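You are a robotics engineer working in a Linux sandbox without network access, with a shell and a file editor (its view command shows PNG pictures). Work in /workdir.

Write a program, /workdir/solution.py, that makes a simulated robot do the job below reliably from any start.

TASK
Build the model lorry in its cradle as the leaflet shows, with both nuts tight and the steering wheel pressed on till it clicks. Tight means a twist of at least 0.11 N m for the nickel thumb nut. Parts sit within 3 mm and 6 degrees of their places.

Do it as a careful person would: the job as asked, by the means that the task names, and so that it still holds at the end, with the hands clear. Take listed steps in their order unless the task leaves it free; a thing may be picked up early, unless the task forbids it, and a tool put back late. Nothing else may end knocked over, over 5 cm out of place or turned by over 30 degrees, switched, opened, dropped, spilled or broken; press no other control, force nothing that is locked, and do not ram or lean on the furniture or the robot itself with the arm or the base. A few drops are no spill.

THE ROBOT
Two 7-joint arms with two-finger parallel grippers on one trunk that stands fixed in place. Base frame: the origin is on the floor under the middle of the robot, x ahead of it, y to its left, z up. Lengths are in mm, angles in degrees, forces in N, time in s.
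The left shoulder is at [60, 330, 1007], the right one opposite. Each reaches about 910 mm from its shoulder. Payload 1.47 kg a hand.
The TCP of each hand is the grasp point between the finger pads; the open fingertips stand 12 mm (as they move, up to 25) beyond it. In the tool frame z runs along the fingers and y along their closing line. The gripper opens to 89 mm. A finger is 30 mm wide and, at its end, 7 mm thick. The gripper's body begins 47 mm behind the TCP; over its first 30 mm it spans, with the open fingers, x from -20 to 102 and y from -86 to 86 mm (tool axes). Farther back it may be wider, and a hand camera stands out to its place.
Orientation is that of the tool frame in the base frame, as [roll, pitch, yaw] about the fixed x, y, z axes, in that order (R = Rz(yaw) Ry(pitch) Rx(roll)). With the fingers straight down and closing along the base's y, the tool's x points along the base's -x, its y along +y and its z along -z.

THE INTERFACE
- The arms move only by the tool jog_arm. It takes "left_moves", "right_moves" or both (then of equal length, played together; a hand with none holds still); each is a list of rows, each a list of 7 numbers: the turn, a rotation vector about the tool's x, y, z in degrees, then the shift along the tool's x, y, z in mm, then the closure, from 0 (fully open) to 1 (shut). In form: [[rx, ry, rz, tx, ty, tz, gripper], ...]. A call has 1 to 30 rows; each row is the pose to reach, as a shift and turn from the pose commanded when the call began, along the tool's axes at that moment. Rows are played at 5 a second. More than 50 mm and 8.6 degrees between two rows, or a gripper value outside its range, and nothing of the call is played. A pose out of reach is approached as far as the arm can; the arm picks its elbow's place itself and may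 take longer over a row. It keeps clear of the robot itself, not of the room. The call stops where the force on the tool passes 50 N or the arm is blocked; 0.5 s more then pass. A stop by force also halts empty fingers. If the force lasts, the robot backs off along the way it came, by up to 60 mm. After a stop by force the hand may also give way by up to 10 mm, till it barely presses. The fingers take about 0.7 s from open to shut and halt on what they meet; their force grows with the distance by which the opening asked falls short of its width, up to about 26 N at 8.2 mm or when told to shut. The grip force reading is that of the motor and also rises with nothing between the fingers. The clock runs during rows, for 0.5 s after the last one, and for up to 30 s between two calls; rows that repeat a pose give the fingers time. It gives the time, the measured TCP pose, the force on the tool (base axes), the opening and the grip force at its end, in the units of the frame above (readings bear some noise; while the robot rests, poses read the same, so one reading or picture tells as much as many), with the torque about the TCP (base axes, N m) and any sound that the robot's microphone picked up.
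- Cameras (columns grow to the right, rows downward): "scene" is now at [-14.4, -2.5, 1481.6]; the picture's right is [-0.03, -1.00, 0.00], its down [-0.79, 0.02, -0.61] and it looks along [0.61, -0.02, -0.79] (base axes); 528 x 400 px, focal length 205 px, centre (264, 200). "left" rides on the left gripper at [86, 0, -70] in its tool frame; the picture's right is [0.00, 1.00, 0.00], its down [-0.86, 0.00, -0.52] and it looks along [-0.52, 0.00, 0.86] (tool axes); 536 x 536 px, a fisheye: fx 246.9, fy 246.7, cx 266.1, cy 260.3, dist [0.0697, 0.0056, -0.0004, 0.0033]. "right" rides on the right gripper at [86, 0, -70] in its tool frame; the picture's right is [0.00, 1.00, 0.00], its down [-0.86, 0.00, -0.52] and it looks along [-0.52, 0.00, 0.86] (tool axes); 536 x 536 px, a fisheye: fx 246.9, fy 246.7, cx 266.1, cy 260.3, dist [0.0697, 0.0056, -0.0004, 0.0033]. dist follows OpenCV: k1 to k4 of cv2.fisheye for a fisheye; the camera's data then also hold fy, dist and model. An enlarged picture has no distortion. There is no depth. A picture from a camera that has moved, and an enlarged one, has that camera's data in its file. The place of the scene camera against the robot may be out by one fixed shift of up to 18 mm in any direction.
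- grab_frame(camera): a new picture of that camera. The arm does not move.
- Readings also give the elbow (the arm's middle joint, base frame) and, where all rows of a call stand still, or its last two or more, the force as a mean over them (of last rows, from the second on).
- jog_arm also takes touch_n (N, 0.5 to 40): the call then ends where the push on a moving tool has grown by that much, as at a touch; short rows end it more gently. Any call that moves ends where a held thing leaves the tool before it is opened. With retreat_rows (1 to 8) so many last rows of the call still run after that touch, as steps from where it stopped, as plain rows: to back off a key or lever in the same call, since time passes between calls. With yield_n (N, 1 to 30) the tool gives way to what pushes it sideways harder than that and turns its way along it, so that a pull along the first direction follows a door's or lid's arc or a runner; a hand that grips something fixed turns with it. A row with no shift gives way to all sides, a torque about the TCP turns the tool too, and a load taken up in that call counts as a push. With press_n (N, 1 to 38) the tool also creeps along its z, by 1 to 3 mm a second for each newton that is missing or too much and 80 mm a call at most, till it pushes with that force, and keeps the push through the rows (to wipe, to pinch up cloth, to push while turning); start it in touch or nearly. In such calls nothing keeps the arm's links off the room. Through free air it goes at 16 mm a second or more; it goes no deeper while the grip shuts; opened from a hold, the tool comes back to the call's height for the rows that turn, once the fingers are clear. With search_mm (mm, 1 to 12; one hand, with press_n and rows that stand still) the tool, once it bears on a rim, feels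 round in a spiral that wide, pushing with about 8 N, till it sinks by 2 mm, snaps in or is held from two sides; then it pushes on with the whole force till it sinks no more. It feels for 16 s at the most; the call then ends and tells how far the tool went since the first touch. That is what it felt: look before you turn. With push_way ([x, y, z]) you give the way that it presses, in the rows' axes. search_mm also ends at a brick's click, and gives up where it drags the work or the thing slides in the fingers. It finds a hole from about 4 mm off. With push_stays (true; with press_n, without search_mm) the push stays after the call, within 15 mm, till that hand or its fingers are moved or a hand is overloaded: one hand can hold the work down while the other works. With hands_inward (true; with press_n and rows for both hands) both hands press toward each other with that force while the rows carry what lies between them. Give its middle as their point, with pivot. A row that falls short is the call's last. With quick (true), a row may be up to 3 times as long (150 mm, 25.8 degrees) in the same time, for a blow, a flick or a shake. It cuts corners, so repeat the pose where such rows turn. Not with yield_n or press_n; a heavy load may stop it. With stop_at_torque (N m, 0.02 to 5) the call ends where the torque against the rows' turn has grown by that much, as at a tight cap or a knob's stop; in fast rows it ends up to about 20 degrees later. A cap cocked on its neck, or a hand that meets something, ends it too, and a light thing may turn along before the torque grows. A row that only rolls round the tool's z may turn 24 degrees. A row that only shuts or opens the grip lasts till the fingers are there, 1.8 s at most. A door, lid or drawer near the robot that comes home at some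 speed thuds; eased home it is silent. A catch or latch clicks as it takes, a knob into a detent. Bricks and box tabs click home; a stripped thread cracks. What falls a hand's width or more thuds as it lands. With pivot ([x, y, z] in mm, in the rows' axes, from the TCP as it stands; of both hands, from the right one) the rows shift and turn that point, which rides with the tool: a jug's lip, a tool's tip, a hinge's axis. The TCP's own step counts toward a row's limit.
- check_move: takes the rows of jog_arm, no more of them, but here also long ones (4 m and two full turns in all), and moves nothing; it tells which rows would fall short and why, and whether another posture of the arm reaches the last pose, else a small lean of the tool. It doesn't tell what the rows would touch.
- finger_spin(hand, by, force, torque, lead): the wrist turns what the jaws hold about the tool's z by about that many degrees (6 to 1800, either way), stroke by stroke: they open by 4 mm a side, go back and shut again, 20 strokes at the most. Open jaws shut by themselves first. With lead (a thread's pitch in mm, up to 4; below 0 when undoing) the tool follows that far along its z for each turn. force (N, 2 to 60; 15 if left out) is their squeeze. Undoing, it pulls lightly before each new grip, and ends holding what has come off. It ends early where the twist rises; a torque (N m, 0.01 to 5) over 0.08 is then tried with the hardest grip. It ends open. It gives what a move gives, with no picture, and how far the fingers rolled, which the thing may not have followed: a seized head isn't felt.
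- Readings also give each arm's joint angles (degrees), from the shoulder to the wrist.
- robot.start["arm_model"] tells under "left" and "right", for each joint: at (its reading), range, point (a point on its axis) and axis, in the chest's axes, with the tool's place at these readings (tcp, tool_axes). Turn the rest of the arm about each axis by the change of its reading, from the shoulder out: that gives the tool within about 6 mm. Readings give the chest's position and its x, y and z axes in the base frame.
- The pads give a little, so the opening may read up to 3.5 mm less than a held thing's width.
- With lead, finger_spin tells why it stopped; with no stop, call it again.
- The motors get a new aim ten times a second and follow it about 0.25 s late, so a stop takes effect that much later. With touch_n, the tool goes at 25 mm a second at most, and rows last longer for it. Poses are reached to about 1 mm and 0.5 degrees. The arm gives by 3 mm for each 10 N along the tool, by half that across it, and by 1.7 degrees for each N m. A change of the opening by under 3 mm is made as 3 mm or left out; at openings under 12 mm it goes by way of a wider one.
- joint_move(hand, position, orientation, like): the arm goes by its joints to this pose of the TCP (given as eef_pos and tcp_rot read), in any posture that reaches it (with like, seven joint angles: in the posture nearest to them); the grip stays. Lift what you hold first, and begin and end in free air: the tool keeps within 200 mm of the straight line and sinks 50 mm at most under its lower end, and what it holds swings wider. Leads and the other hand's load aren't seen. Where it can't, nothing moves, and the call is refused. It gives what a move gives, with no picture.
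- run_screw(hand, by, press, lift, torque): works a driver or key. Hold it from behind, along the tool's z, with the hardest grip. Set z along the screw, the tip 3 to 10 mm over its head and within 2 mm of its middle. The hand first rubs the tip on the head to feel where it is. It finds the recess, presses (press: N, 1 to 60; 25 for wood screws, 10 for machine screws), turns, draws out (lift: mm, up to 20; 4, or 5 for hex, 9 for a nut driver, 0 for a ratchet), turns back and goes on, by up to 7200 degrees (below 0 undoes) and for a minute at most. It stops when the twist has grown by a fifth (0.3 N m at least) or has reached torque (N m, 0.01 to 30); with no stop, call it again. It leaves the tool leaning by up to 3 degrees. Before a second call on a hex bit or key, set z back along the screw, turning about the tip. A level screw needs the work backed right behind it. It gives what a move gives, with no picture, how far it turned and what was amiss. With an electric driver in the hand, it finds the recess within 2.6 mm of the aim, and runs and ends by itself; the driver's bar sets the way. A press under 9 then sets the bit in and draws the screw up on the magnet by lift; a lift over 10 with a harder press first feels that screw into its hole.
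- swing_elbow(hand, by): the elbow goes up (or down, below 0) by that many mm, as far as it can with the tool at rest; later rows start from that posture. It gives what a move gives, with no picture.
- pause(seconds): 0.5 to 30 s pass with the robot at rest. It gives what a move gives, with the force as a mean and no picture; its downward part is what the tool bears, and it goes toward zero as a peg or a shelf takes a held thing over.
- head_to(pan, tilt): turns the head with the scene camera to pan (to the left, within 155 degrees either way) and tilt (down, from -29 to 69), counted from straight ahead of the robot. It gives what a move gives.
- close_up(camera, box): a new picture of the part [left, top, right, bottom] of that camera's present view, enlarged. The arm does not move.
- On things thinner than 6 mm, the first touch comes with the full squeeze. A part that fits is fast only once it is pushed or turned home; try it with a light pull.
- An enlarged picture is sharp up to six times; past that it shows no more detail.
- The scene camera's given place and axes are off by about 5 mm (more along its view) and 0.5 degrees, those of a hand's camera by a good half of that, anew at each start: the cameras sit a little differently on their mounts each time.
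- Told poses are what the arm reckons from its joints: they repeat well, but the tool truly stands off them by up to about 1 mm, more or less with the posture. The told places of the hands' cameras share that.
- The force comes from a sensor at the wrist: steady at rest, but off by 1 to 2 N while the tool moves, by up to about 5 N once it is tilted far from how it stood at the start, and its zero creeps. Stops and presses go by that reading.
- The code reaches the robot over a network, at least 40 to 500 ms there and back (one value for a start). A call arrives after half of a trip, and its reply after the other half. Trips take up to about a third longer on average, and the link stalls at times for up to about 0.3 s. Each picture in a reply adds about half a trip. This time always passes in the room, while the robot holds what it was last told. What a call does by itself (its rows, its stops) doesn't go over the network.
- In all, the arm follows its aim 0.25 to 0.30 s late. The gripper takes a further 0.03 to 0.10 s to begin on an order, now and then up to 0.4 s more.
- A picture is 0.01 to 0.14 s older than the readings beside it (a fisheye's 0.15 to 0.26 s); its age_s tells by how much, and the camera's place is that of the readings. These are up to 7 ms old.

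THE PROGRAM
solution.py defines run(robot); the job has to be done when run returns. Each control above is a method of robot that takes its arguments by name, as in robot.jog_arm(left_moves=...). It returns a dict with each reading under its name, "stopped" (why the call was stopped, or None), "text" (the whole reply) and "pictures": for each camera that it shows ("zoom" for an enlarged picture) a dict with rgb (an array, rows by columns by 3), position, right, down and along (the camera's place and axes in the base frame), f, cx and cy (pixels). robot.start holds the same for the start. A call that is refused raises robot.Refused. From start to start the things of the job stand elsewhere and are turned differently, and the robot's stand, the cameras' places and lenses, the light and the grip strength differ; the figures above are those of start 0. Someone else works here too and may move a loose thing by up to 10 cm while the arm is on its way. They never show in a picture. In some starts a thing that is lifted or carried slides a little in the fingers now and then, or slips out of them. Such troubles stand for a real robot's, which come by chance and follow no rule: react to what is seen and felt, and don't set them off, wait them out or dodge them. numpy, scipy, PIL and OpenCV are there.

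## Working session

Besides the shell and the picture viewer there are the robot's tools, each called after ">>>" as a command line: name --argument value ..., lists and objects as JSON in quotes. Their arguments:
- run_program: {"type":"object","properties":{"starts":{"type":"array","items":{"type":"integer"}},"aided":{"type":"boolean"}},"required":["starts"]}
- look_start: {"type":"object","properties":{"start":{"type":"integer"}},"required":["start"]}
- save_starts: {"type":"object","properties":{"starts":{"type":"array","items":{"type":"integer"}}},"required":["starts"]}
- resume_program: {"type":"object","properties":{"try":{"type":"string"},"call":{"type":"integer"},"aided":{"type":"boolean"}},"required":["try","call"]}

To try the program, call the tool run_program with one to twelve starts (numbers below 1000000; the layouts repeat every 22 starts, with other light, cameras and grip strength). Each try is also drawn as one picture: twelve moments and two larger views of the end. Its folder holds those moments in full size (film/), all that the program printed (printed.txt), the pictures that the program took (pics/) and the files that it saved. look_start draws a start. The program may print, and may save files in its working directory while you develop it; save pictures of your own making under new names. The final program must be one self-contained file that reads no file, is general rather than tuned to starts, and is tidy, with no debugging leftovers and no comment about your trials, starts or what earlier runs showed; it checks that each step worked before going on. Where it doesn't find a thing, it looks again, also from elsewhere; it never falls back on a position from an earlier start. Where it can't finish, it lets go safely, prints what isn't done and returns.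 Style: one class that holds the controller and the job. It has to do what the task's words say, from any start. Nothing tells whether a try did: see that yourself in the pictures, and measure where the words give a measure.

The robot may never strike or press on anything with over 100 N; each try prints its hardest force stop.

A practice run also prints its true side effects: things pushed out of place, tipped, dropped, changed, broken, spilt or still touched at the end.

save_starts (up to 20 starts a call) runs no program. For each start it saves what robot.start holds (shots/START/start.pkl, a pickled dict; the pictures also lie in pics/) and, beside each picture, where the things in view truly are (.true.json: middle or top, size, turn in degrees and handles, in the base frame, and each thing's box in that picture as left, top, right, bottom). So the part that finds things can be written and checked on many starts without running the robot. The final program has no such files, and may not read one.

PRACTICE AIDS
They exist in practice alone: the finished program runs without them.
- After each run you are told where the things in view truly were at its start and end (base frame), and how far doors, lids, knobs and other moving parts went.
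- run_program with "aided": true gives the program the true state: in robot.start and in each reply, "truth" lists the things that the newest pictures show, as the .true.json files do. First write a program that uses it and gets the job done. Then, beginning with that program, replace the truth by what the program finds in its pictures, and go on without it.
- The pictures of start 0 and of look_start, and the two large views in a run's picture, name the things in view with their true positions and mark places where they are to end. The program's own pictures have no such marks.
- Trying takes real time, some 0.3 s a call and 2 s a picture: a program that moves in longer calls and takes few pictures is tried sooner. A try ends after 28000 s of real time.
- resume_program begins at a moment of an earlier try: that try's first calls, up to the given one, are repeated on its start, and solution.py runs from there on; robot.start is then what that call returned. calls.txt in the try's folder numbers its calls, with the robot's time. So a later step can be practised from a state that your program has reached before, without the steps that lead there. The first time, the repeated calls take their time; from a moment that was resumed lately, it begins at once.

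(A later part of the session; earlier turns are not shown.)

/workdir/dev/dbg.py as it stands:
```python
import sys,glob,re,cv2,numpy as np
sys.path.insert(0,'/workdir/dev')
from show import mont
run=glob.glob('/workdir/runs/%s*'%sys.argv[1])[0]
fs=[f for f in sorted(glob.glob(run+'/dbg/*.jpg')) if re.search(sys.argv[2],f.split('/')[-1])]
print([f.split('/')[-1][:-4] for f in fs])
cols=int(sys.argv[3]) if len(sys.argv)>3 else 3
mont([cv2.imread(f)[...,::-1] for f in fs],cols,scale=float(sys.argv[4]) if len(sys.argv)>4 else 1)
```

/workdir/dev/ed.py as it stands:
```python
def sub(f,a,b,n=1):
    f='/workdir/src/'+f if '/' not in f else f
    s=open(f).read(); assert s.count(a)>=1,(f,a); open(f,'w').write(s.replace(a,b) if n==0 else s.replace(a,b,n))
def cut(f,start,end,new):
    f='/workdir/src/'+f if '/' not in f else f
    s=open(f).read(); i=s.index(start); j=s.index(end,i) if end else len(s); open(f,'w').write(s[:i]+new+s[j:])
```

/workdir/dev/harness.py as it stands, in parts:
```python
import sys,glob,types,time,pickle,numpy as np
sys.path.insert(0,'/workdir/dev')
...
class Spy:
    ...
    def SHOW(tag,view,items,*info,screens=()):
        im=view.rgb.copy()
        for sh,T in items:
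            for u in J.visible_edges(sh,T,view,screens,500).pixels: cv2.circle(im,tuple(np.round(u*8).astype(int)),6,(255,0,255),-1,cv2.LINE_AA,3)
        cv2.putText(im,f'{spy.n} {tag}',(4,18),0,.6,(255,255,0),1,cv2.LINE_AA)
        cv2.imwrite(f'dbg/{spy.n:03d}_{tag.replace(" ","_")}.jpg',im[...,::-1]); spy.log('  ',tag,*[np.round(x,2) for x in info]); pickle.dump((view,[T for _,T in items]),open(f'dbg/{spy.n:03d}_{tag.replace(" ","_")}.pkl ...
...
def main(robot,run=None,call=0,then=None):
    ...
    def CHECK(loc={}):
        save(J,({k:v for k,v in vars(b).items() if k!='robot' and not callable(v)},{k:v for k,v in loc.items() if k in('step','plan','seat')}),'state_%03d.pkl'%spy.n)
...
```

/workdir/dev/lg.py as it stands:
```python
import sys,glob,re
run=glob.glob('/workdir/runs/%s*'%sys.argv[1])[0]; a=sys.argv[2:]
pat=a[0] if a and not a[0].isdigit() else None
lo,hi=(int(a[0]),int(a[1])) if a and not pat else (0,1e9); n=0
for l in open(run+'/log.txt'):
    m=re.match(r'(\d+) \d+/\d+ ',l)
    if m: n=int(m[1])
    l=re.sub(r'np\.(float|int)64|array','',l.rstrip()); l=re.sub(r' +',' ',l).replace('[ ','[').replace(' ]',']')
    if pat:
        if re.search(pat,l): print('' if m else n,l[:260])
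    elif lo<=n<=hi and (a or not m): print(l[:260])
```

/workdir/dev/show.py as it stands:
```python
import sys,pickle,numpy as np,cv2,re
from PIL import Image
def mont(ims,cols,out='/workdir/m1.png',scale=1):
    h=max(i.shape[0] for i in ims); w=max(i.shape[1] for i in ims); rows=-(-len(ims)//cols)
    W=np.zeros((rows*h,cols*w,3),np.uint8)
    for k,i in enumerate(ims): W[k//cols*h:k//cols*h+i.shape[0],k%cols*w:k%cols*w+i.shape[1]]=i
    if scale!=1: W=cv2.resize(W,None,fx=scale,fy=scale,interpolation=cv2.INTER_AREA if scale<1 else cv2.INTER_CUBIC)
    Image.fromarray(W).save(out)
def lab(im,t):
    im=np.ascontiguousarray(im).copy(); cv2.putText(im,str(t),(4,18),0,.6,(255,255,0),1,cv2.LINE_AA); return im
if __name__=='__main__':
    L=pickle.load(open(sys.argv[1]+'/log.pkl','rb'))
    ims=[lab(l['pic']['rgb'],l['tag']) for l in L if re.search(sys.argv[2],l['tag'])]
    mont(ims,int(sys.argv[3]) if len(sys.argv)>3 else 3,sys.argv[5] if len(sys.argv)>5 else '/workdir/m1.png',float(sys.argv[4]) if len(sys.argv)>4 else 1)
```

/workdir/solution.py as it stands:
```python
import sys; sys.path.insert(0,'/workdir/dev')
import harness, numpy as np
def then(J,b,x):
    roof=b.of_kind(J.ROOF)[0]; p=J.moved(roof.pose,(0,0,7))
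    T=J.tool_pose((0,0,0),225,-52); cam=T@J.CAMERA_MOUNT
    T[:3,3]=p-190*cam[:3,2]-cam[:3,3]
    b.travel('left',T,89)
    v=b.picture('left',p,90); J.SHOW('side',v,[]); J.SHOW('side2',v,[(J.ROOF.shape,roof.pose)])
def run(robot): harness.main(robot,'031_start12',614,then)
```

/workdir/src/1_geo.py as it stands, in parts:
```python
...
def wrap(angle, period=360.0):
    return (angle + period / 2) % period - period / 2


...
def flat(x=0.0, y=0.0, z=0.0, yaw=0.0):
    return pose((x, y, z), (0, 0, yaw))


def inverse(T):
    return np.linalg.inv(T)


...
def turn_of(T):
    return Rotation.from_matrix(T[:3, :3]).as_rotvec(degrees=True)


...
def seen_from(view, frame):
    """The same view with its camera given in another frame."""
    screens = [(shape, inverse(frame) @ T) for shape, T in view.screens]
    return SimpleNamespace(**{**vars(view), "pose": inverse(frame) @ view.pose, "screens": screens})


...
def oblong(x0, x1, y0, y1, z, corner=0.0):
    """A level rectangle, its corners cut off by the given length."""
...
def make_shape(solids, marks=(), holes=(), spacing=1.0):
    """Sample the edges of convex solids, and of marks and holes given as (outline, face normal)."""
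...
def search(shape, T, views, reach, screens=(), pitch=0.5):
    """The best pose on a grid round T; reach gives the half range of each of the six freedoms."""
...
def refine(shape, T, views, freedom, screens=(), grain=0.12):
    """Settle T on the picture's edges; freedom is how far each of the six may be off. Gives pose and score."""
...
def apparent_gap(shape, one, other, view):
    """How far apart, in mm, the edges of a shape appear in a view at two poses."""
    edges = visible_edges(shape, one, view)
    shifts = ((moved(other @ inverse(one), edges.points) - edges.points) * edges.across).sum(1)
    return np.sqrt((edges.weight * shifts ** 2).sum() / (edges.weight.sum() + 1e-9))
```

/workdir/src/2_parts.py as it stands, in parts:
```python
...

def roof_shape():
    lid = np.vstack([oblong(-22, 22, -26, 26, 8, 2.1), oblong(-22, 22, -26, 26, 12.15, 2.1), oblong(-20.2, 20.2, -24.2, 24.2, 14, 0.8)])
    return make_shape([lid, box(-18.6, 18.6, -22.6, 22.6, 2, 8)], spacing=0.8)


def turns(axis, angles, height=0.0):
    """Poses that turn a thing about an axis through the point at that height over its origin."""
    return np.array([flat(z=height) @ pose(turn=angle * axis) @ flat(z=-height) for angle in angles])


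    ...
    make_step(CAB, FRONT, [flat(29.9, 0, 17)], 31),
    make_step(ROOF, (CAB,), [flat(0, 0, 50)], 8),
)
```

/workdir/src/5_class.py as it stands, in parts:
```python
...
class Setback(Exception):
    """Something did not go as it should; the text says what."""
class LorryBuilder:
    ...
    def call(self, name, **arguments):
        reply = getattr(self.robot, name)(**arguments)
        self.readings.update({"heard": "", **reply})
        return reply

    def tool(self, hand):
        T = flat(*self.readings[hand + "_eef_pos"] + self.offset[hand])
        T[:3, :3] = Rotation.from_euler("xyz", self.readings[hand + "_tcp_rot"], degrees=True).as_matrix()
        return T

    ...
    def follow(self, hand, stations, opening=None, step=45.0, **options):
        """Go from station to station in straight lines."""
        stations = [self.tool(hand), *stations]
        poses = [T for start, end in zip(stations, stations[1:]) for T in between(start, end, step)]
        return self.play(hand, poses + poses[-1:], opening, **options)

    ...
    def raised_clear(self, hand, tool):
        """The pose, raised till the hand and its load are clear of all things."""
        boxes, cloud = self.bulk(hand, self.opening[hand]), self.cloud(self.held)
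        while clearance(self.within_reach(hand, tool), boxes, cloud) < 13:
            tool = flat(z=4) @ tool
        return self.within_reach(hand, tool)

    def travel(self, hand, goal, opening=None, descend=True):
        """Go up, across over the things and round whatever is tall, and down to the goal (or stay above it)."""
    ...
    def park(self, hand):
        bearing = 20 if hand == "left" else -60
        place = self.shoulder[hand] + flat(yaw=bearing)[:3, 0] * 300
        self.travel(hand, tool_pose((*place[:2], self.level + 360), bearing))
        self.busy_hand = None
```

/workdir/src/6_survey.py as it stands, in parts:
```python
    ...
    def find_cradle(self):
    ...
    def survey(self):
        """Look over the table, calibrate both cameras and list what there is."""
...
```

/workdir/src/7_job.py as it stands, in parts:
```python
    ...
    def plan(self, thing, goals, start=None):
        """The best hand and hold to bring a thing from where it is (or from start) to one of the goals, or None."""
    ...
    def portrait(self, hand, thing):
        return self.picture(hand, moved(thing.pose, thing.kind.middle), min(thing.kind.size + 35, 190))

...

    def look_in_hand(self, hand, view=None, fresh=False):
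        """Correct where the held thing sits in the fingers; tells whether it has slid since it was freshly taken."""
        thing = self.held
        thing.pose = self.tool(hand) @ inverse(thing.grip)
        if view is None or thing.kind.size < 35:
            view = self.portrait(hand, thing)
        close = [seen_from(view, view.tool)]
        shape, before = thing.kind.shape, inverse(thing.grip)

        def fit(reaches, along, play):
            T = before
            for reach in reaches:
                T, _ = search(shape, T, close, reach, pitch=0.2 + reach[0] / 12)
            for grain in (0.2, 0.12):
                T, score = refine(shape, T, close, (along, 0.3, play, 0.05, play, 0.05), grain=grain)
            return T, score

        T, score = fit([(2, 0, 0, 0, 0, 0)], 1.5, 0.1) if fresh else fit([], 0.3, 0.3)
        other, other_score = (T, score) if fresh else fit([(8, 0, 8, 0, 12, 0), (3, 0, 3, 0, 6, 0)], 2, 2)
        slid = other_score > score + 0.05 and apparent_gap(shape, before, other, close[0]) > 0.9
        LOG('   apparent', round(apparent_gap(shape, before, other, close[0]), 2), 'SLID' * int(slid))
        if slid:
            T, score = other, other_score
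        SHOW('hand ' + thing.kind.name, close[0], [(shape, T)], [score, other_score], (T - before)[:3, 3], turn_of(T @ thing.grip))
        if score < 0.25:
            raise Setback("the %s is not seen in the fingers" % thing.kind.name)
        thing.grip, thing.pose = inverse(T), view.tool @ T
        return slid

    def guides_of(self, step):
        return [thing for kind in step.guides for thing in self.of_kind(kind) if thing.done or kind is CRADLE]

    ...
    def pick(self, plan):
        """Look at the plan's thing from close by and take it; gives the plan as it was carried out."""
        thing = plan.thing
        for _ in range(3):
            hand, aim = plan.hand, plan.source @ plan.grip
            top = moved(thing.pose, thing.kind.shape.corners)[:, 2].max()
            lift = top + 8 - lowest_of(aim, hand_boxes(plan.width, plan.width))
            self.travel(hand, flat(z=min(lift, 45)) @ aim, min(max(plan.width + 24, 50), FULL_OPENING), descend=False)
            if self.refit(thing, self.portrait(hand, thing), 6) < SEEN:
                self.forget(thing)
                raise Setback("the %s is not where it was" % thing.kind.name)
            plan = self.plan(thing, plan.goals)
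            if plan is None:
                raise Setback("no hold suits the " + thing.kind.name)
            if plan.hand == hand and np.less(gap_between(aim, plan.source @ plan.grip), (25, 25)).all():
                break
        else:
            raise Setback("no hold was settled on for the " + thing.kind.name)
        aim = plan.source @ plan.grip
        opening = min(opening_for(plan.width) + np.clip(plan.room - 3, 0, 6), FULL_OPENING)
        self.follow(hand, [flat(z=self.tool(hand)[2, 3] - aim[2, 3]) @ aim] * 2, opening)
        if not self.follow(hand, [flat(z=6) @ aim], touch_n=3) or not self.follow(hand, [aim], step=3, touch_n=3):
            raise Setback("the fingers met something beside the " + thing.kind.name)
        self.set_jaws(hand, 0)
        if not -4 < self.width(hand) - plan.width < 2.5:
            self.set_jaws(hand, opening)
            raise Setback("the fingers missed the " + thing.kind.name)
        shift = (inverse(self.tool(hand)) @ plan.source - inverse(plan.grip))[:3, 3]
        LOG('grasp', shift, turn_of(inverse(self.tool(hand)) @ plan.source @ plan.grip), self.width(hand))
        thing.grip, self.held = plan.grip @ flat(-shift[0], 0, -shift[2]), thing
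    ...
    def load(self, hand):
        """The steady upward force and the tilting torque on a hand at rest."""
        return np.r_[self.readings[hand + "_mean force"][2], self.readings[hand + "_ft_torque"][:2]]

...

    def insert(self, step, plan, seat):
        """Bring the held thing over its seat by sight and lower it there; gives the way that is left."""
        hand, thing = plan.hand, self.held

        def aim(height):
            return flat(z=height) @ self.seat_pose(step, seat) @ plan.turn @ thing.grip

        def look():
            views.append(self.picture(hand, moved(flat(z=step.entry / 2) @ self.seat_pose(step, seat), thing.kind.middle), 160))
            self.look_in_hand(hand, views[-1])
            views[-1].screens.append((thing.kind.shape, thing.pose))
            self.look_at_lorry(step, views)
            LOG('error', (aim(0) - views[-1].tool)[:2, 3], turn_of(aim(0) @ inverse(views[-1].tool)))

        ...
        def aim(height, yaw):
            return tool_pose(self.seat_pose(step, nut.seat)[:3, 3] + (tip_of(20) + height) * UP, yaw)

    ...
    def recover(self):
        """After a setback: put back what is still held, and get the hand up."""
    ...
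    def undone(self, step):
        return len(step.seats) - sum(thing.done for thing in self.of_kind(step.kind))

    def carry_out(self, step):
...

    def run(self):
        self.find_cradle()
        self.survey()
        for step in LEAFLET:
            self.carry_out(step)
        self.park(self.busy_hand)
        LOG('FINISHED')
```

>>> resume_program --try "031_start12" --call 614

```text
start 12: the program ran to its end; ended at 1138 s after 2 calls; force stops 0; side effects: none; picture: runs/032_start12/film.png
truly, at the start (base frame, mm): wheel set middle [360.0, 33.0, 759.0], turned -158.0 degrees; wheel set middle [495.0, 72.0, 759.0], turned -42.0 degrees; wheel set middle [433.0, 89.0, 759.0], turned -130.0 degrees; lorry chassis middle [486.0, -80.0, 767.0], turned -45.0 degrees; brass radiator middle [584.0, -79.0, 757.0], turned -67.0 degrees; teal bonnet middle [726.0, 56.0, 755.0], turned 63.0 degrees; red seat middle [606.0, 179.0, 753.0], turned 33.0 degrees; cream cab middle [578.0, 333.0, 769.0], turned 102.0 degrees; teal cab roof middle [542.0, 218.0, 747.0], turned -131.0 degrees; load bed middle [734.0, -256.0, 753.0], turned -71.0 degrees; side board middle [782.0, -149.0, 758.0], turned -47.0 degrees; side board middle [808.0, -124.0, 758.0], turned -47.0 degrees; end board middle [835.0, -99.0, 758.0], turned -47.0 degrees; end board middle [861.0, -75.0, 758.0], turned -47.0 degrees; steering wheel middle [676.0, 140.0, 744.0], turned -20.0 degrees; nickel thumb nut middle [641.0, -133.0, 745.0], turned 142.0 degrees
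truly, at the end (base frame, mm): wheel set middle [646.0, -35.0, 769.0], turned -45.0 degrees; wheel set middle [677.0, -65.0, 769.0], turned -45.0 degrees; wheel set middle [580.0, 32.0, 769.0], turned -45.0 degrees; lorry chassis middle [629.0, -16.0, 789.0], turned -45.0 degrees; brass radiator middle [562.0, 51.0, 802.0], turned 136.0 degrees; teal bonnet middle [579.0, 34.0, 800.0], turned 135.0 degrees; red seat middle [616.0, -3.0, 798.0], turned -45.0 degrees; cream cab middle [607.0, 5.0, 808.0], turned 135.0 degrees; teal cab roof middle [606.0, 5.0, 838.0], turned 135.0 degrees; load bed middle [663.0, -50.0, 798.0], turned -44.0 degrees; side board middle [681.0, -31.0, 809.0], turned -44.0 degrees; side board middle [644.0, -68.0, 809.0], turned -44.0 degrees; end board middle [629.0, -17.0, 808.0], turned -134.0 degrees; end board middle [700.0, -86.0, 809.0], turned -134.0 degrees; steering wheel middle [602.0, 11.0, 812.0], turned 54.0 degrees; nickel thumb nut middle [681.0, -68.0, 800.0], turned -172.0 degrees
EXC Setback('the left arm was stopped on its way')
```

```bash
cd /workdir; python3 dev/lg.py 032_start12 600 700 | cut -c1-330 | head
```

```text
615 1/1136 jog_a l 2 [604.7, 3.2, 919.2] [179.9, 0.6, -135.3] w 51.9 F [-0.4, -0.5, -0.2] [171, -58, -107, 72, -56, 86, -78]
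616 1/1138 jog_a l 11 [581.1, -18.9, 905.2] [-179.9, 22.0, -135.2] w 88.9 F [0.0, -0.4, -0.5] [175, -71, -89, 81, -91, 105, -62] {'left hand out of reach, approached as far as the arm can': 'row 5 (row 5: joint 1 at its end (1 is at the shoulder); short by 14.
Traceback (most recent call last):
 File "/workdir/dev/harness.py", line 68, in main
 try: then(J,b,types.SimpleNamespace(**extra)) if then else b.run()
 ~~~~^^^^^^^^^^^^^^^^^^^^^^^^^^^^^^^^^^^^
 File "solution.py", line 7, in then
 b.travel('left',T,89)
 ~~~~~~~~^^^^^^^^^^^^^
 File "job.py", line 970, in travel
```

```bash
cd /workdir; sed -i "s/225,-52/-45,-52/; s/'left'/'right'/g" solution.py
```

```text
(no output)
```

>>> resume_program --try "031_start12" --call 614

```text
start 12: the program ran to its end; ended at 1148 s after 4 calls; force stops 0; side effects: none; picture: runs/033_start12/film.png
truly, at the start (base frame, mm): wheel set middle [360.0, 33.0, 759.0], turned -158.0 degrees; wheel set middle [495.0, 72.0, 759.0], turned -42.0 degrees; wheel set middle [433.0, 89.0, 759.0], turned -130.0 degrees; lorry chassis middle [486.0, -80.0, 767.0], turned -45.0 degrees; brass radiator middle [584.0, -79.0, 757.0], turned -67.0 degrees; teal bonnet middle [726.0, 56.0, 755.0], turned 63.0 degrees; red seat middle [606.0, 179.0, 753.0], turned 33.0 degrees; cream cab middle [578.0, 333.0, 769.0], turned 102.0 degrees; teal cab roof middle [542.0, 218.0, 747.0], turned -131.0 degrees; load bed middle [734.0, -256.0, 753.0], turned -71.0 degrees; side board middle [782.0, -149.0, 758.0], turned -47.0 degrees; side board middle [808.0, -124.0, 758.0], turned -47.0 degrees; end board middle [835.0, -99.0, 758.0], turned -47.0 degrees; end board middle [861.0, -75.0, 758.0], turned -47.0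 degrees; steering wheel middle [676.0, 140.0, 744.0], turned -20.0 degrees; nickel thumb nut middle [641.0, -133.0, 745.0], turned 142.0 degrees
truly, at the end (base frame, mm): wheel set middle [646.0, -35.0, 769.0], turned -45.0 degrees; wheel set middle [677.0, -65.0, 769.0], turned -45.0 degrees; wheel set middle [580.0, 32.0, 769.0], turned -45.0 degrees; lorry chassis middle [629.0, -16.0, 789.0], turned -45.0 degrees; brass radiator middle [562.0, 51.0, 802.0], turned 136.0 degrees; teal bonnet middle [579.0, 34.0, 800.0], turned 135.0 degrees; red seat middle [616.0, -3.0, 798.0], turned -45.0 degrees; cream cab middle [607.0, 5.0, 808.0], turned 135.0 degrees; teal cab roof middle [606.0, 5.0, 838.0], turned 135.0 degrees; load bed middle [663.0, -50.0, 798.0], turned -44.0 degrees; side board middle [681.0, -31.0, 809.0], turned -44.0 degrees; side board middle [644.0, -68.0, 809.0], turned -44.0 degrees; end board middle [629.0, -17.0, 808.0], turned -134.0 degrees; end board middle [700.0, -86.0, 809.0], turned -134.0 degrees; steering wheel middle [602.0, 11.0, 812.0], turned 54.0 degrees; nickel thumb nut middle [681.0, -68.0, 800.0], turned -172.0 degrees
EXC Setback('the right arm was stopped on its way')
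```

```bash
cd /workdir; grep -E "^61[5-9] " runs/033_start12/log.txt | cut -c1-700
```

```text
615 1/1136 jog_a l 2  [604.7, 3.2, 919.3] [179.9, 0.6, -135.3] w 51.9 F [-0.3, -0.5, -0.2] [171, -58, -107, 72, -56, 86, -78]  
616 2/1141 jog_a l 25  [341.6, 434.3, 1097.8] [179.9, 0.0, 20.1] w 51.9 F [0.3, -0.6, -0.2] [48, -53, -39, 124, -30, 100, 36]  
617 3/1143 jog_a r 2  [208.6, -587.7, 1100.1] [-179.7, 0.0, -60.3] w 44.5 F [-0.7, 0.5, -0.9] [-73, -35, 9, 126, 5, 89, -6]  
618 4/1148 jog_a r 23  [625.7, -70.0, 884.3] [-179.7, 52.1, -44.6] w 88.9 F [-0.3, 0.7, -0.6] [0, 78, 44, 23, 4, 109, 67]  {'right hand out of reach, approached as far as the arm can': 'row 20 (row 20: the arm is stretched; short by 17.0 mm and 0.0 degrees)'}
```

```bash
cd /workdir; python3 - <<'EOF'
s=open('solution.py').read()
s=s.replace("    b.travel('right',T,89)\n","    try: b.travel('right',T,89)\n    except J.Setback: pass\n")
open('solution.py','w').write(s)
EOF
```

```text
(no output)
```

>>> resume_program --try "031_start12" --call 614

```text
start 12: the program ran to its end; ended at 1149 s after 5 calls; force stops 0; side effects: none; picture: runs/034_start12/film.png
truly, at the start (base frame, mm): wheel set middle [360.0, 33.0, 759.0], turned -158.0 degrees; wheel set middle [495.0, 72.0, 759.0], turned -42.0 degrees; wheel set middle [433.0, 89.0, 759.0], turned -130.0 degrees; lorry chassis middle [486.0, -80.0, 767.0], turned -45.0 degrees; brass radiator middle [584.0, -79.0, 757.0], turned -67.0 degrees; teal bonnet middle [726.0, 56.0, 755.0], turned 63.0 degrees; red seat middle [606.0, 179.0, 753.0], turned 33.0 degrees; cream cab middle [578.0, 333.0, 769.0], turned 102.0 degrees; teal cab roof middle [542.0, 218.0, 747.0], turned -131.0 degrees; load bed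 middle [734.0, -256.0, 753.0], turned -71.0 degrees; side board middle [782.0, -149.0, 758.0], turned -47.0 degrees; side board middle [808.0, -124.0, 758.0], turned -47.0 degrees; end board middle [835.0, -99.0, 758.0], turned -47.0 degrees; end board middle [861.0, -75.0, 758.0], turned -47.0 degrees; steering wheel middle [676.0, 140.0, 744.0], turned -20.0 degrees; nickel thumb nut middle [641.0, -133.0, 745.0], turned 142.0 degrees
truly, at the end (base frame, mm): wheel set middle [646.0, -35.0, 769.0], turned -45.0 degrees; wheel set middle [677.0, -65.0, 769.0], turned -45.0 degrees; wheel set middle [580.0, 32.0, 769.0], turned -45.0 degrees; lorry chassis middle [629.0, -16.0, 789.0], turned -45.0 degrees; brass radiator middle [562.0, 51.0, 802.0], turned 136.0 degrees; teal bonnet middle [579.0, 34.0, 800.0], turned 135.0 degrees; red seat middle [616.0, -3.0, 798.0], turned -45.0 degrees; cream cab middle [607.0, 5.0, 808.0], turned 135.0 degrees; teal cab roof middle [606.0, 5.0, 838.0], turned 135.0 degrees; load bed middle [663.0, -50.0, 798.0], turned -44.0 degrees; side board middle [681.0, -31.0, 809.0], turned -44.0 degrees; side board middle [644.0, -68.0, 809.0], turned -44.0 degrees; end board middle [629.0, -17.0, 808.0], turned -134.0 degrees; end board middle [700.0, -86.0, 809.0], turned -134.0 degrees; steering wheel middle [602.0, 11.0, 812.0], turned 54.0 degrees; nickel thumb nut middle [681.0, -68.0, 800.0], turned -172.0 degrees
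```

```bash
cd /workdir; python3 dev/dbg.py 034_start12 side 2 1.3
```

```text
['619_side', '619_side2']
```

View /workdir/m1.png

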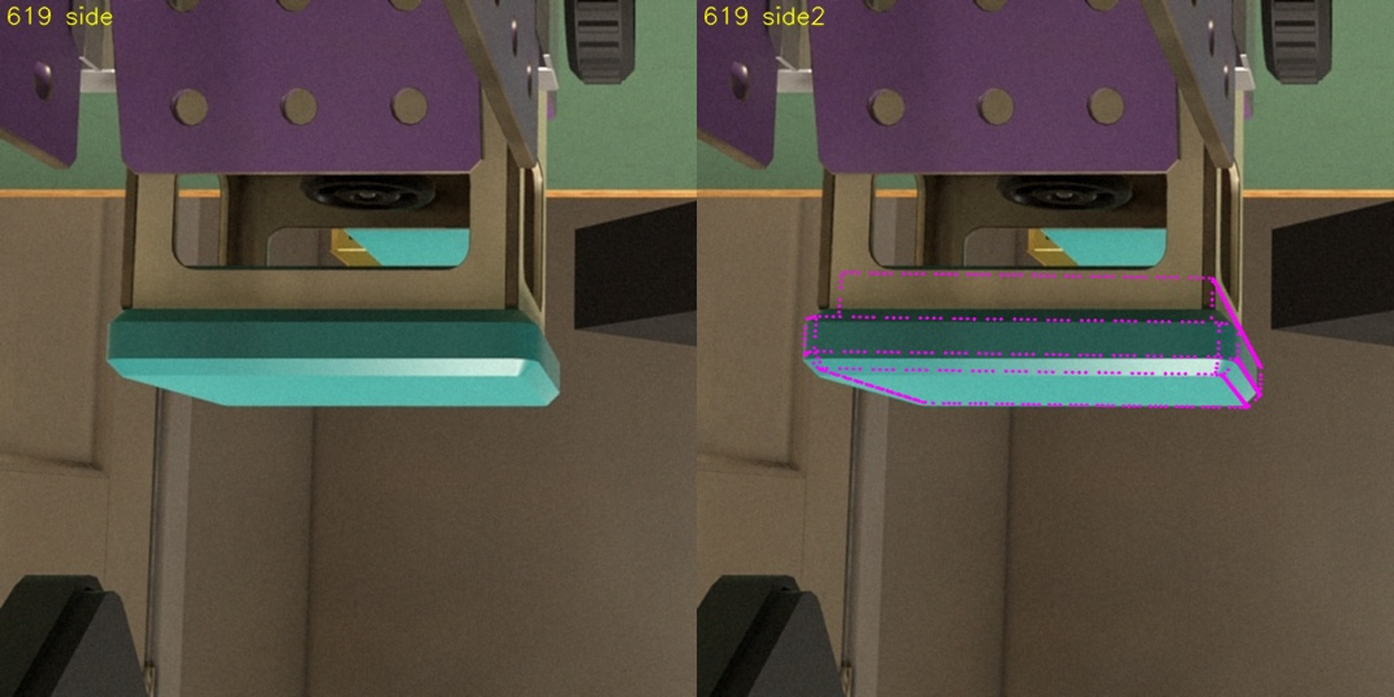

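```bash
cd /workdir; cat > /tmp/e.py <<'EOF'
import sys; sys.path.insert(0,'/workdir/dev')
from ed import *
cut('2_parts.py','def roof_shape','def turns','''def roof_shape():
    lid = np.vstack([*(oblong(-22, 22, -26, 26, z, 2.1) for z in (7.85, 12.15)),
                     *(oblong(-20.2, 20.2, -24.2, 24.2, z, 0.8) for z in (6, 14))])
    plug = np.vstack([box(-18.3, 18.3, -22.3, 22.3, 3, 6), oblong(-16.5, 16.5, -20.5, 20.5, 0)])
    return make_shape([lid, plug], spacing=0.8)


''')
sub('2_parts.py','[flat(0, 0, 50)], 8)','[flat(0, 0, 52)], 6)')
EOF
python3 /tmp/e.py; python3 dev/lg.py 031_start12 'hand (end|side)|apparent.*SLID' | cut -c1-120;  python3 dev/dbg.py 031_start12 '^(23[1-9]|35.|39.|40.|43.)_(hand|refit)' 4 0.75
```

```text
353  hand end board [0.71 0.71] [-0.31 0.19 -0.] [-0. 0.01 0.]
356  apparent 3.52 SLID
356  hand end board [0.87 0.87] [-5.51 0.04 -3.02] [-0. -12.53 0.01]
359  hand end board [0.77 0.75] [-0.05 0.02 -0.05] [-0. -0.26 0.]
373  hand end board [0.82 0.82] [0.14 0.24 0.] [0. -0. 0.]
376  hand end board [0.65 0.62] [-0.11 0.08 -0.09] [0. -0.02 -0.]
379  hand end board [0.61 0.63] [0. 0. 0.03] [0. -0.06 -0.01]
392  hand side board [0.53 0.53] [0.17 0.04 0.] [0.01 0. 0.04]
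395  hand side board [0.49 0.53] [0.02 -0.34 -0.01] [-0.01 0. 0.01]
398  hand side board [0.49 0.49] [0.04 0.12 0.06] [0.02 0.02 0.02]
429  apparent 1.29 SLID
429  hand side board [0.52 0.52] [-8.84 -0.03 -4.3] [-0.01 -2.51 0.03]
432  hand side board [0.52 0.46] [-0.01 0.01 0.03] [0.03 0. -0.02]
450  hand side board [0.51 0.51] [0.85 -0.08 0.] [-0.01 -0. 0.05]
453  hand side board [0.64 0.67] [-0.07 -0.04 -0.01] [-0.01 0.01 0.03]
456  hand side board [0.56 0.56] [-0.04 0.07 0.01] [0.01 0.01 0.02]
['231_refit_nut', '236_hand_nut', '239_hand_nut', '354_hand_end_board', '357_hand_end_board', '393_hand_side_board', '396_hand_side_board', '399_hand_side_board', '430_hand_side_board', '433_hand_side_board']
```

View /workdir/m1.png

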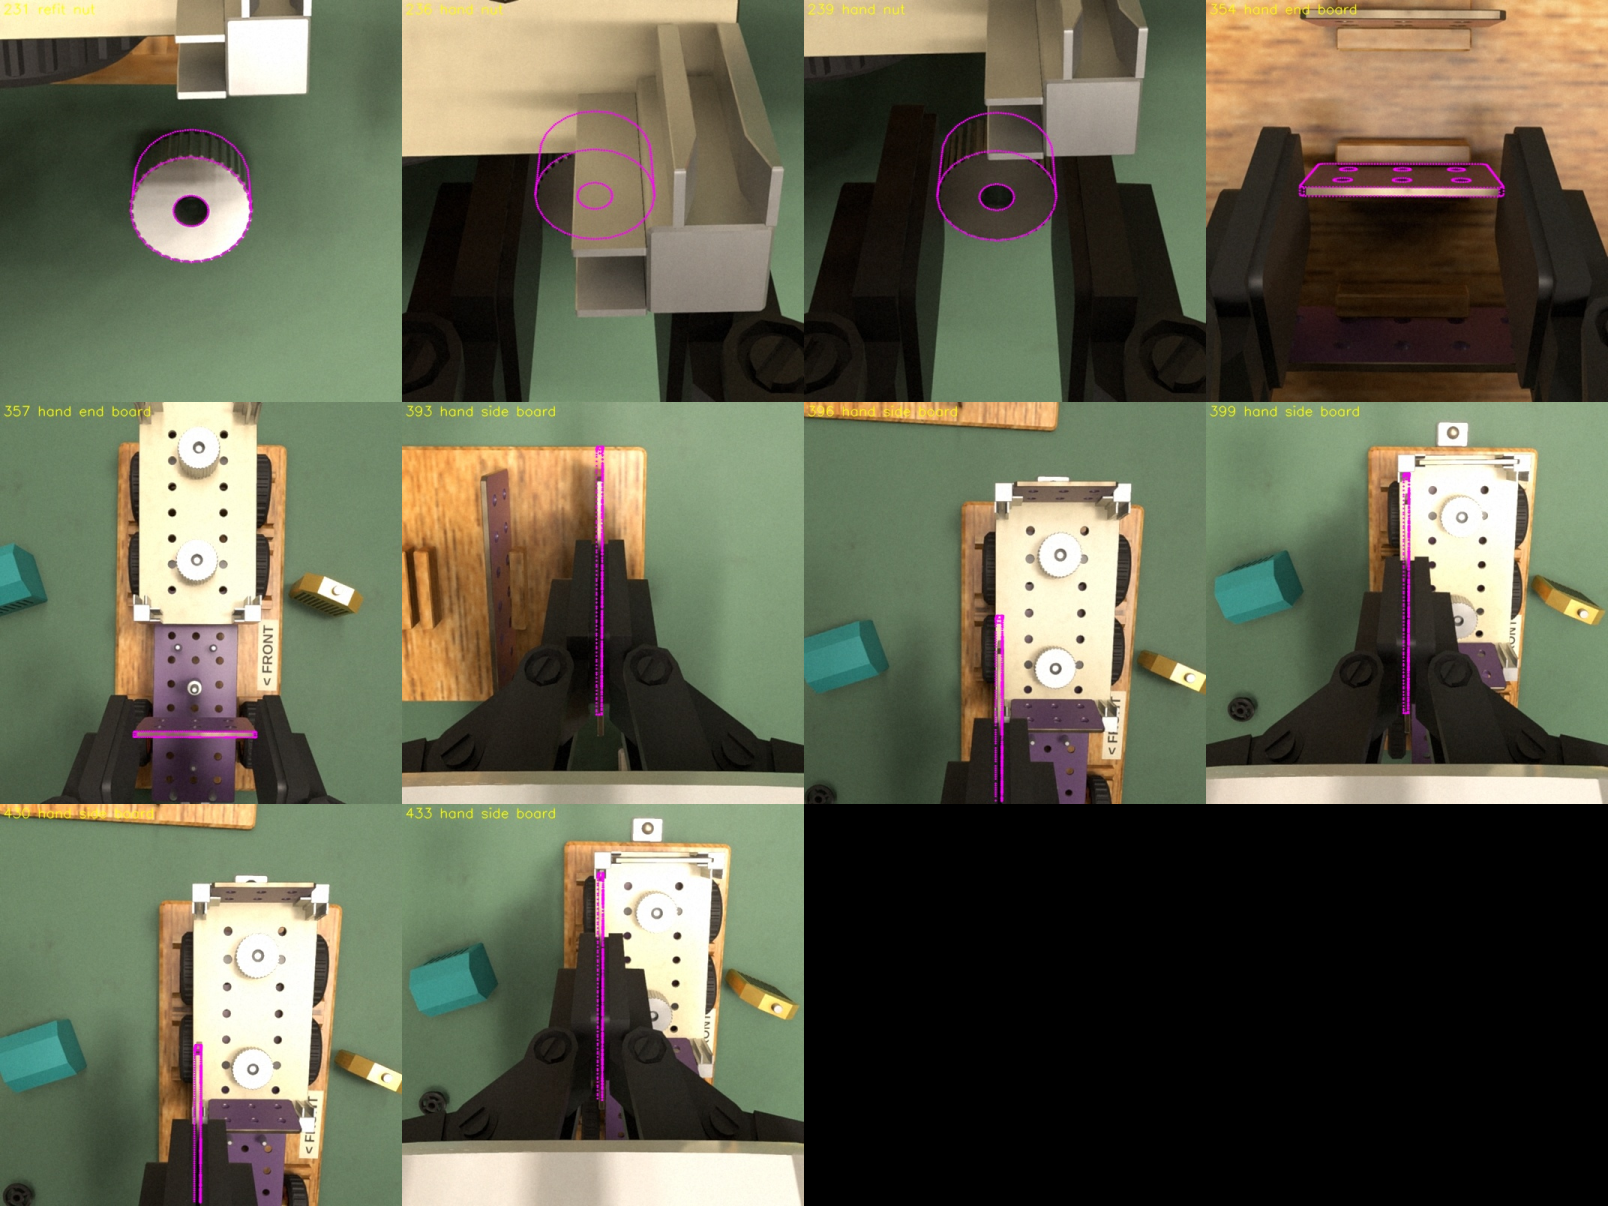

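```bash
cd /workdir; python3 dev/lg.py 031_start12 384 393 | cut -c1-170; python3 dev/lg.py 031_start12 'refit .* board|plan (end|side)' | cut -c1-150; python3 dev/dbg.py 031_start12 '^(3[4-9].|44.|45[01])_(refit_...._board|refit_..._board|hand_side)' 4 0.75
```

```text
384 295/760 jog_a r 2 [696.9, -83.5, 870.4] [-179.8, -40.0, -44.0] w 48.8 F [-0.5, 0.3, -0.8] [-102, -79, 99, 82, 46, 55, 54]
 lorry 0.74 [-0.15 -0.11 0.28] [-0.01 -0. 0.07]
 placed end board [0.65 0.65 0.64 0.62] [-0.21 -0.22 -0.03] [0.3 -0.06 0.29] 0.37 -0.0
plan side board ('right', 'c11.3 w1', 'tip', ([-13.12, 0. , 26.36]), ([180., 40., 0.]), 'goal 0 room 8.8')
plan side board ('right', 'c6.8 w1', 'tip', ([4.91, 0. , 23.91]), ([0., 20., 0.]), 'goal 0 room 11.1')
386 300/765 jog_a r 2 [696.8, -83.5, 870.5] [-179.9, -40.0, -44.0] w 48.8 F [-0.4, 0.2, -0.8] [-102, -79, 99, 82, 46, 55, 54]
387 301/767 jog_a r 6 [779.9, -145.2, 814.6] [-179.8, -20.1, -46.7] w 48.8 F [-0.4, 0.1, -0.7] [-136, -79, 112, 47, 51, 69, 51]
 refit side board [0.78] [6.26 -7.29 -0.84] 0.18
plan side board ('right', 'c7.0 w1', 'tip', ([4.91, 0. , 23.91]), ([0., 20., 0.]), 'goal 0 room 10.2')
389 303/770 jog_a r 3 [785.9, -154.1, 814.6] [-179.9, -20.1, -47.3] w 18.7 F [-0.4, 0.3, -0.7] [-139, -79, 112, 44, 51, 70, 52]
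390 304/771 jog_a r 2 {'touch_n': 3} [786.3, -153.2, 795.5] [-180.0, -20.1, -46.9] w 18.7 F [-0.5, 0.4, -0.9] [-139, -81, 112, 44, 52, 68, 52]
391 304/773 jog_a r 3 {'touch_n': 3} [785.3, -153.4, 790.4] [-180.0, -20.1, -46.9] w 18.7 F [-0.3, 0.0, -0.8] [-138, -81, 113, 45, 52, 68, 51]
392 305/774 jog_a r 2 [785.4, -153.4, 790.4] [-180.0, -20.1, -46.9] w 2.0 F [-0.2, 0.0, -0.6] [-138, -81, 113, 45, 52, 68, 51]
grasp [-0.39 -0.2 0.25] [-0.01 -0.1 0.04] 2.0
 apparent 0.05
 hand side board [0.53 0.53] [0.17 0.04 0.] [0.01 0. 0.04]
344 plan end board ('right', 'c14.5 w41', 'tip', ([0. , -11.53, 28.26]), ([-90., 40., 0.]), 'goal 1 room 11.9')
344 plan end board ('right', 'c11.6 w41', 'tip', ([-0. , 0.54, 21.07]), ([90., 30., 0.]), 'goal 1 room 10.2')
348  refit end board [0.86] [0.88 0.57 0.] 0.24
348 plan end board ('right', 'c11.4 w41', 'tip', ([-0. , 0.54, 21.07]), ([90., 30., 0.]), 'goal 1 room 9.6')
365 plan end board ('right', 'c14.5 w41', 'tip', ([0. , -11.53, 28.26]), ([-90., 40., 0.]), 'goal 0 room 11.9')
368  refit end board [0.77] [0.83 0.86 -0.79] 0.28
368 plan end board ('right', 'c14.3 w41', 'tip', ([0. , -11.53, 28.26]), ([-90., 40., 0.]), 'goal 0 room 11.1')
384 plan side board ('right', 'c11.3 w1', 'tip', ([-13.12, 0. , 26.36]), ([180., 40., 0.]), 'goal 0 room 8.8')
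384 plan side board ('right', 'c6.8 w1', 'tip', ([4.91, 0. , 23.91]), ([0., 20., 0.]), 'goal 0 room 11.1')
387  refit side board [0.78] [6.26 -7.29 -0.84] 0.18
387 plan side board ('right', 'c7.0 w1', 'tip', ([4.91, 0. , 23.91]), ([0., 20., 0.]), 'goal 0 room 10.2')
442 plan side board ('right', 'c11.4 w1', 'tip', ([-13.12, 0. , 26.36]), ([180., 40., 0.]), 'goal 0 room 8.5')
445  refit side board [0.89] [0.2 -1.5 -0.77] 0.28
445 plan side board ('right', 'c11.3 w1', 'tip', ([-10.31, -0. , 26.61]), ([180., 40., 0.]), 'goal 0 room 7.2')
['349_refit_end_board', '369_refit_end_board', '388_refit_side_board', '393_hand_side_board', '396_hand_side_board', '399_hand_side_board', '446_refit_side_board', '451_hand_side_board']
```

```bash
cd /workdir; grep -h -o "out of reach.*" runs/*/log.txt | cut -c1-200 | sort | uniq -c | head; python3 - <<'EOF'
import re,glob,numpy as np
for h in 'lr':
    J=[]
    for f in glob.glob('/workdir/runs/0[23]*/log.txt')+glob.glob('/workdir/runs/017*/log.txt'):
        for l in open(f):
            m=re.match(r'\d+ \S+ jog_a %s .* (\[-?\d+, -?\d+, -?\d+, -?\d+, -?\d+, -?\d+, -?\d+\])'%h,l)
            if m: J.append(eval(m[1]))
    J=np.array(J); print(h,len(J),J.min(0),J.max(0),np.percentile(J,[2,50,98],axis=0).round().tolist())
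import pickle
s=pickle.load(open('/workdir/shots/0/start.pkl','rb'))
for h in('left','right'): print(h,{k:v for k,v in s['arm_model'][h].items()})
EOF
```

```text
      1 out of reach, approached as far as the arm can': 'row 15 (row 15: the arm is stretched; short by 8.0 mm and 0.0 degrees)'}
      1 out of reach, approached as far as the arm can': 'row 18 (row 18: joint 3, 7 at its end (1 is at the shoulder); short by 1.0 mm and 6.0 degrees)'}
      2 out of reach, approached as far as the arm can': 'row 20 (row 20: the arm is stretched; short by 17.0 mm and 0.0 degrees)'}
      1 out of reach, approached as far as the arm can': 'row 5 (row 5: joint 1 at its end (1 is at the shoulder); short by 14.0 mm and 8.0 degrees)'}
l 1656 [ -24  -89 -125   22  -91   24 -154] [176  77  28 170  66 127 131] [[-6.0, -75.0, -121.0, 40.0, -67.0, 28.0, -127.0], [48.0, -13.0, -31.0, 104.0, -6.0, 67.0, 12.0], [174.0, 61.0, 17.0, 162.0, 45.0, 112.0, 114.0]]
r 2922 [-176  -91  -66   23  -63   22 -175] [ 95  78 175 174  71 112 144] [[-157.0, -78.0, -14.0, 42.0, -55.0, 29.0, -151.0], [-98.0, -44.0, 101.0, 89.0, 32.0, 71.0, -38.0], [20.0, 66.0, 148.0, 157.0, 61.0, 109.0, 127.0]]
left {'at': [47.25, -9.74, -18.46, 115.53, -3.26, 73.68, -150.05], 'range': [[-175.0, 175.0], [-116.0, 118.0], [-175.0, 175.0], [-3.0, 181.0], [-175.0, 175.0], [-95.0, 178.0], [-175.0, 175.0]], 'point': [[60.0, 330.0, 0.0], [60.0, 330.0, 0.0], [26.3, 366.4, 288.8], [71.9, 341.7, 297.2], [377.7, 170.5, 275.6], [377.7, 170.5, 275.6], [443.7, 132.6, 178.7]], 'axis': [[0.0, 0.0, -1.0], [0.7344, 0.6788, 0.0], [0.1149, -0.1243, -0.9856], [0.4847, 0.873, -0.0536], [-0.8319, 0.4791, 0.28], [0.4993, 0.8664, 0.001], [-0.0014, -0.0004, 1.0]], 'slides': [False, False, False, False, False, False, False], 'tcp': [443.9, 132.7, 28.9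], 'tool_axes': [[-1.0, 0.0, -0.0014], [0.0, 1.0, 0.0004], [0.0014, 0.0004, -1.0]]}
right {'at': [67.43, -38.04, -47.96, 121.03, -27.32, 86.99, -152.19], 'range': [[-175.0, 175.0], [-116.0, 118.0], [-175.0, 175.0], [-3.0, 181.0], [-175.0, 175.0], [-95.0, 178.0], [-175.0, 175.0]], 'point': [[60.0, -330.0, 0.0], [60.0, -330.0, 0.0], [-9.3, -496.7, 230.8], [37.3, -486.1, 252.4], [359.5, -356.1, 303.3], [359.5, -356.1, 303.3], [426.8, -320.7, 206.3]], 'axis': [[0.0, 0.0, 1.0], [-0.9234, 0.3839, 0.0], [-0.2365, -0.569, 0.7876], [-0.3939, 0.7972, 0.4576], [0.8831, 0.4663, -0.0523], [-0.467, 0.8843, -0.0008], [0.0005, -0.0007, -1.0]], 'slides': [False, False, False, False, False, False, False], 'tcp': [426.9, -320.8, 56.5], 'tool_axes': [[-1.0, -0.0006, -0.0005], [-0.0006, 1.0, -0.0007], [0.0005, -0.0007, -1.0]]}
```

```bash
cd /workdir; cat > /tmp/e.py <<'EOF'
import sys; sys.path.insert(0,'/workdir/dev')
from ed import *
cut('7_job.py','    def look_in_hand(','    def guides_of','''    def look_in_hand(self, hand, view=None, fresh=False, doubt=False):
        """Correct where the held thing sits in the fingers: freshly taken, or later, when it may have slid."""
        thing = self.held
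        thing.pose = self.tool(hand) @ inverse(thing.grip)
        if view is None or thing.kind.size < 35:
            view = self.portrait(hand, thing)
        close = seen_from(view, view.tool)
        shape, before = thing.kind.shape, inverse(thing.grip)
        screens = [(other, inverse(view.tool) @ T) for other, T in self.screens(thing.pose)] * fresh

        def fit(reaches, along, play):
            T = before
            for reach in reaches:
                T, _ = search(shape, T, [close], reach, screens, 0.2 + reach[0] / 12)
            for grain in (0.2, 0.12):
                T, score = refine(shape, T, [close], (along, 0.3, play, 0.05, play, 0.05), screens, grain)
            return T, score

        T, score = fit([(2, 0, 0, 0, 0, 0)], 1.5, 0.1) if fresh else fit([], 0.3, 0.3)
        other, other_score = (T, score) if fresh else fit([(8, 0, 8, 0, 12, 0), (3, 0, 3, 0, 6, 0)], 2, 2)
        slid = other_score > score + (0.015 if doubt else 0.05) and apparent_gap(shape, before, other, close) > 0.9
        LOG('   apparent', round(apparent_gap(shape, before, other, close), 2), 'SLID' * int(slid))
        SHOW('hand ' + thing.kind.name, close, [(shape, other if slid else T)], [score, other_score], ((other if slid else T) - before)[:3, 3], turn_of((other if slid else T) @ thing.grip), screens=screens)
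        if slid:
            T, score = other, other_score
        if score > 0.25:
            thing.grip, thing.pose = inverse(T), view.tool @ T
        return score > 0.25

''')
sub('7_job.py','''            self.travel(hand, flat(z=min(lift, 45)) @ aim, min(max(plan.width + 24, 50), FULL_OPENING), descend=False)
''','''            above, wide = flat(z=min(lift, 45)) @ aim, min(max(plan.width + 24, 50), FULL_OPENING)
            edge_on = plan.width < 3
            aside = 45 * edge_on * aim[:3, 1] * np.sign(aim[:3, 1] @ (self.shoulder[hand] - aim[:3, 3])) * (1, 1, 0)
            self.travel(hand, self.raised_clear(hand, flat(*aside) @ above) if edge_on else above, wide, descend=False)
''')
sub('7_job.py','''        self.follow(hand, [flat(z=self.tool(hand)[2, 3] - aim[2, 3]) @ aim] * 2, opening)
''','''        self.travel(hand, flat(z=min(lift, 45)) @ aim, opening)
''')
sub('7_job.py','''    def insert(self, step, plan, seat):''','''    def insert(self, step, plan, seat, doubt):''')
sub('7_job.py','''            self.look_in_hand(hand, views[-1])
''','''            if not self.look_in_hand(hand, views[-1], doubt=doubt):
                raise Setback("the %s is not seen in the fingers" % thing.kind.name)
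''')
sub('7_job.py','''        for _ in range(3):
            if self.insert(step, plan, seat) < 2:''','''        for attempt in range(3):
            if self.insert(step, plan, seat, attempt > 0) < 2:''')
sub('5_class.py','''        reply = getattr(self.robot, name)(**arguments)
''','''        try:
            reply = getattr(self.robot, name)(**arguments)
        except self.robot.Refused as refusal:
            raise Setback("%s was refused (%s)" % (name, refusal))
''')
cut('7_job.py','    def run(self):',None,'''    def build(self):
        self.find_cradle()
        self.survey()
        for step in LEAFLET:
            self.carry_out(step)

    def withdraw(self):
        """Let go of what is held, and take the hands away."""
        try:
            self.recover()
            if self.busy_hand is not None:
                self.park(self.busy_hand)
        except Setback as setback:
            print("The hands could not be cleared: %s." % setback)

    def run(self):
        try:
            self.build()
        except Setback as setback:
            print("Giving up: %s." % setback)
        self.withdraw()
        left = ["%d x %s" % (self.undone(step), step.kind.name) for step in LEAFLET if self.undone(step)]
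        print("Not done: %s." % ", ".join(left) if left else "The lorry is built.")
        LOG('FINISHED', left)


def run(robot):
    LorryBuilder(robot).run()
''')
EOF
python3 /tmp/e.py
cat > dev/build.py <<'EOF'
import glob,re,sys,ast
src=''.join(open(f).read() for f in sorted(glob.glob('/workdir/src/*.py')))
src=''.join(l for l in src.splitlines(True) if not re.match(r'\s*(LOG|SHOW|KEEP|CHECK)\(',l))
head='''"""Builds the model lorry in its cradle, in the order of the leaflet.

The hands' cameras survey the table, and solid models of the kit's parts are fitted to the edges in their pictures.
Each part is taken with a hold planned for both ends of its way, looked at in the fingers, brought over its seat by
sight, lowered by touch and looked at again once it is let go. The nuts are run down and tested with a twist, and the
steering wheel is pressed till it clicks. Lengths are in mm, angles in degrees, poses are 4x4 matrices.
"""
'''
src=head+src; ast.parse(src)
open(sys.argv[1] if len(sys.argv)>1 else '/workdir/solution.py','w').write(src); print(len(src.splitlines()),'lines')
EOF
cat > dev/wrap.sh <<'EOF'
#!/bin/bash
# usage: wrap.sh [RUN CALL]
if [ -n "$1" ]; then A=",'$1',$2"; fi
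printf "import sys; sys.path.insert(0,'/workdir/dev')\nimport harness\ndef run(robot): harness.main(robot$A)\n" > /workdir/solution.py
EOF
chmod +x dev/wrap.sh; python3 dev/build.py /tmp/sol.py; python3 - <<'EOF'
s=open('/workdir/dev/harness.py').read()
s=s.replace("            return r\n        return f","""            if 'left the tool' in (r.get('stopped') or '') and os.path.exists('/workdir/dev/ABORT'): print('SLIP',s.b.held and s.b.held.kind.name,s.n); s.r.pause(seconds=1); raise RuntimeError('slip')
            return r
        return f""").replace("import sys,glob,","import os,sys,glob,")
open('/workdir/dev/harness.py','w').write(s)
EOF
touch dev/ABORT; dev/wrap.sh
```

```text
1552 lines
```

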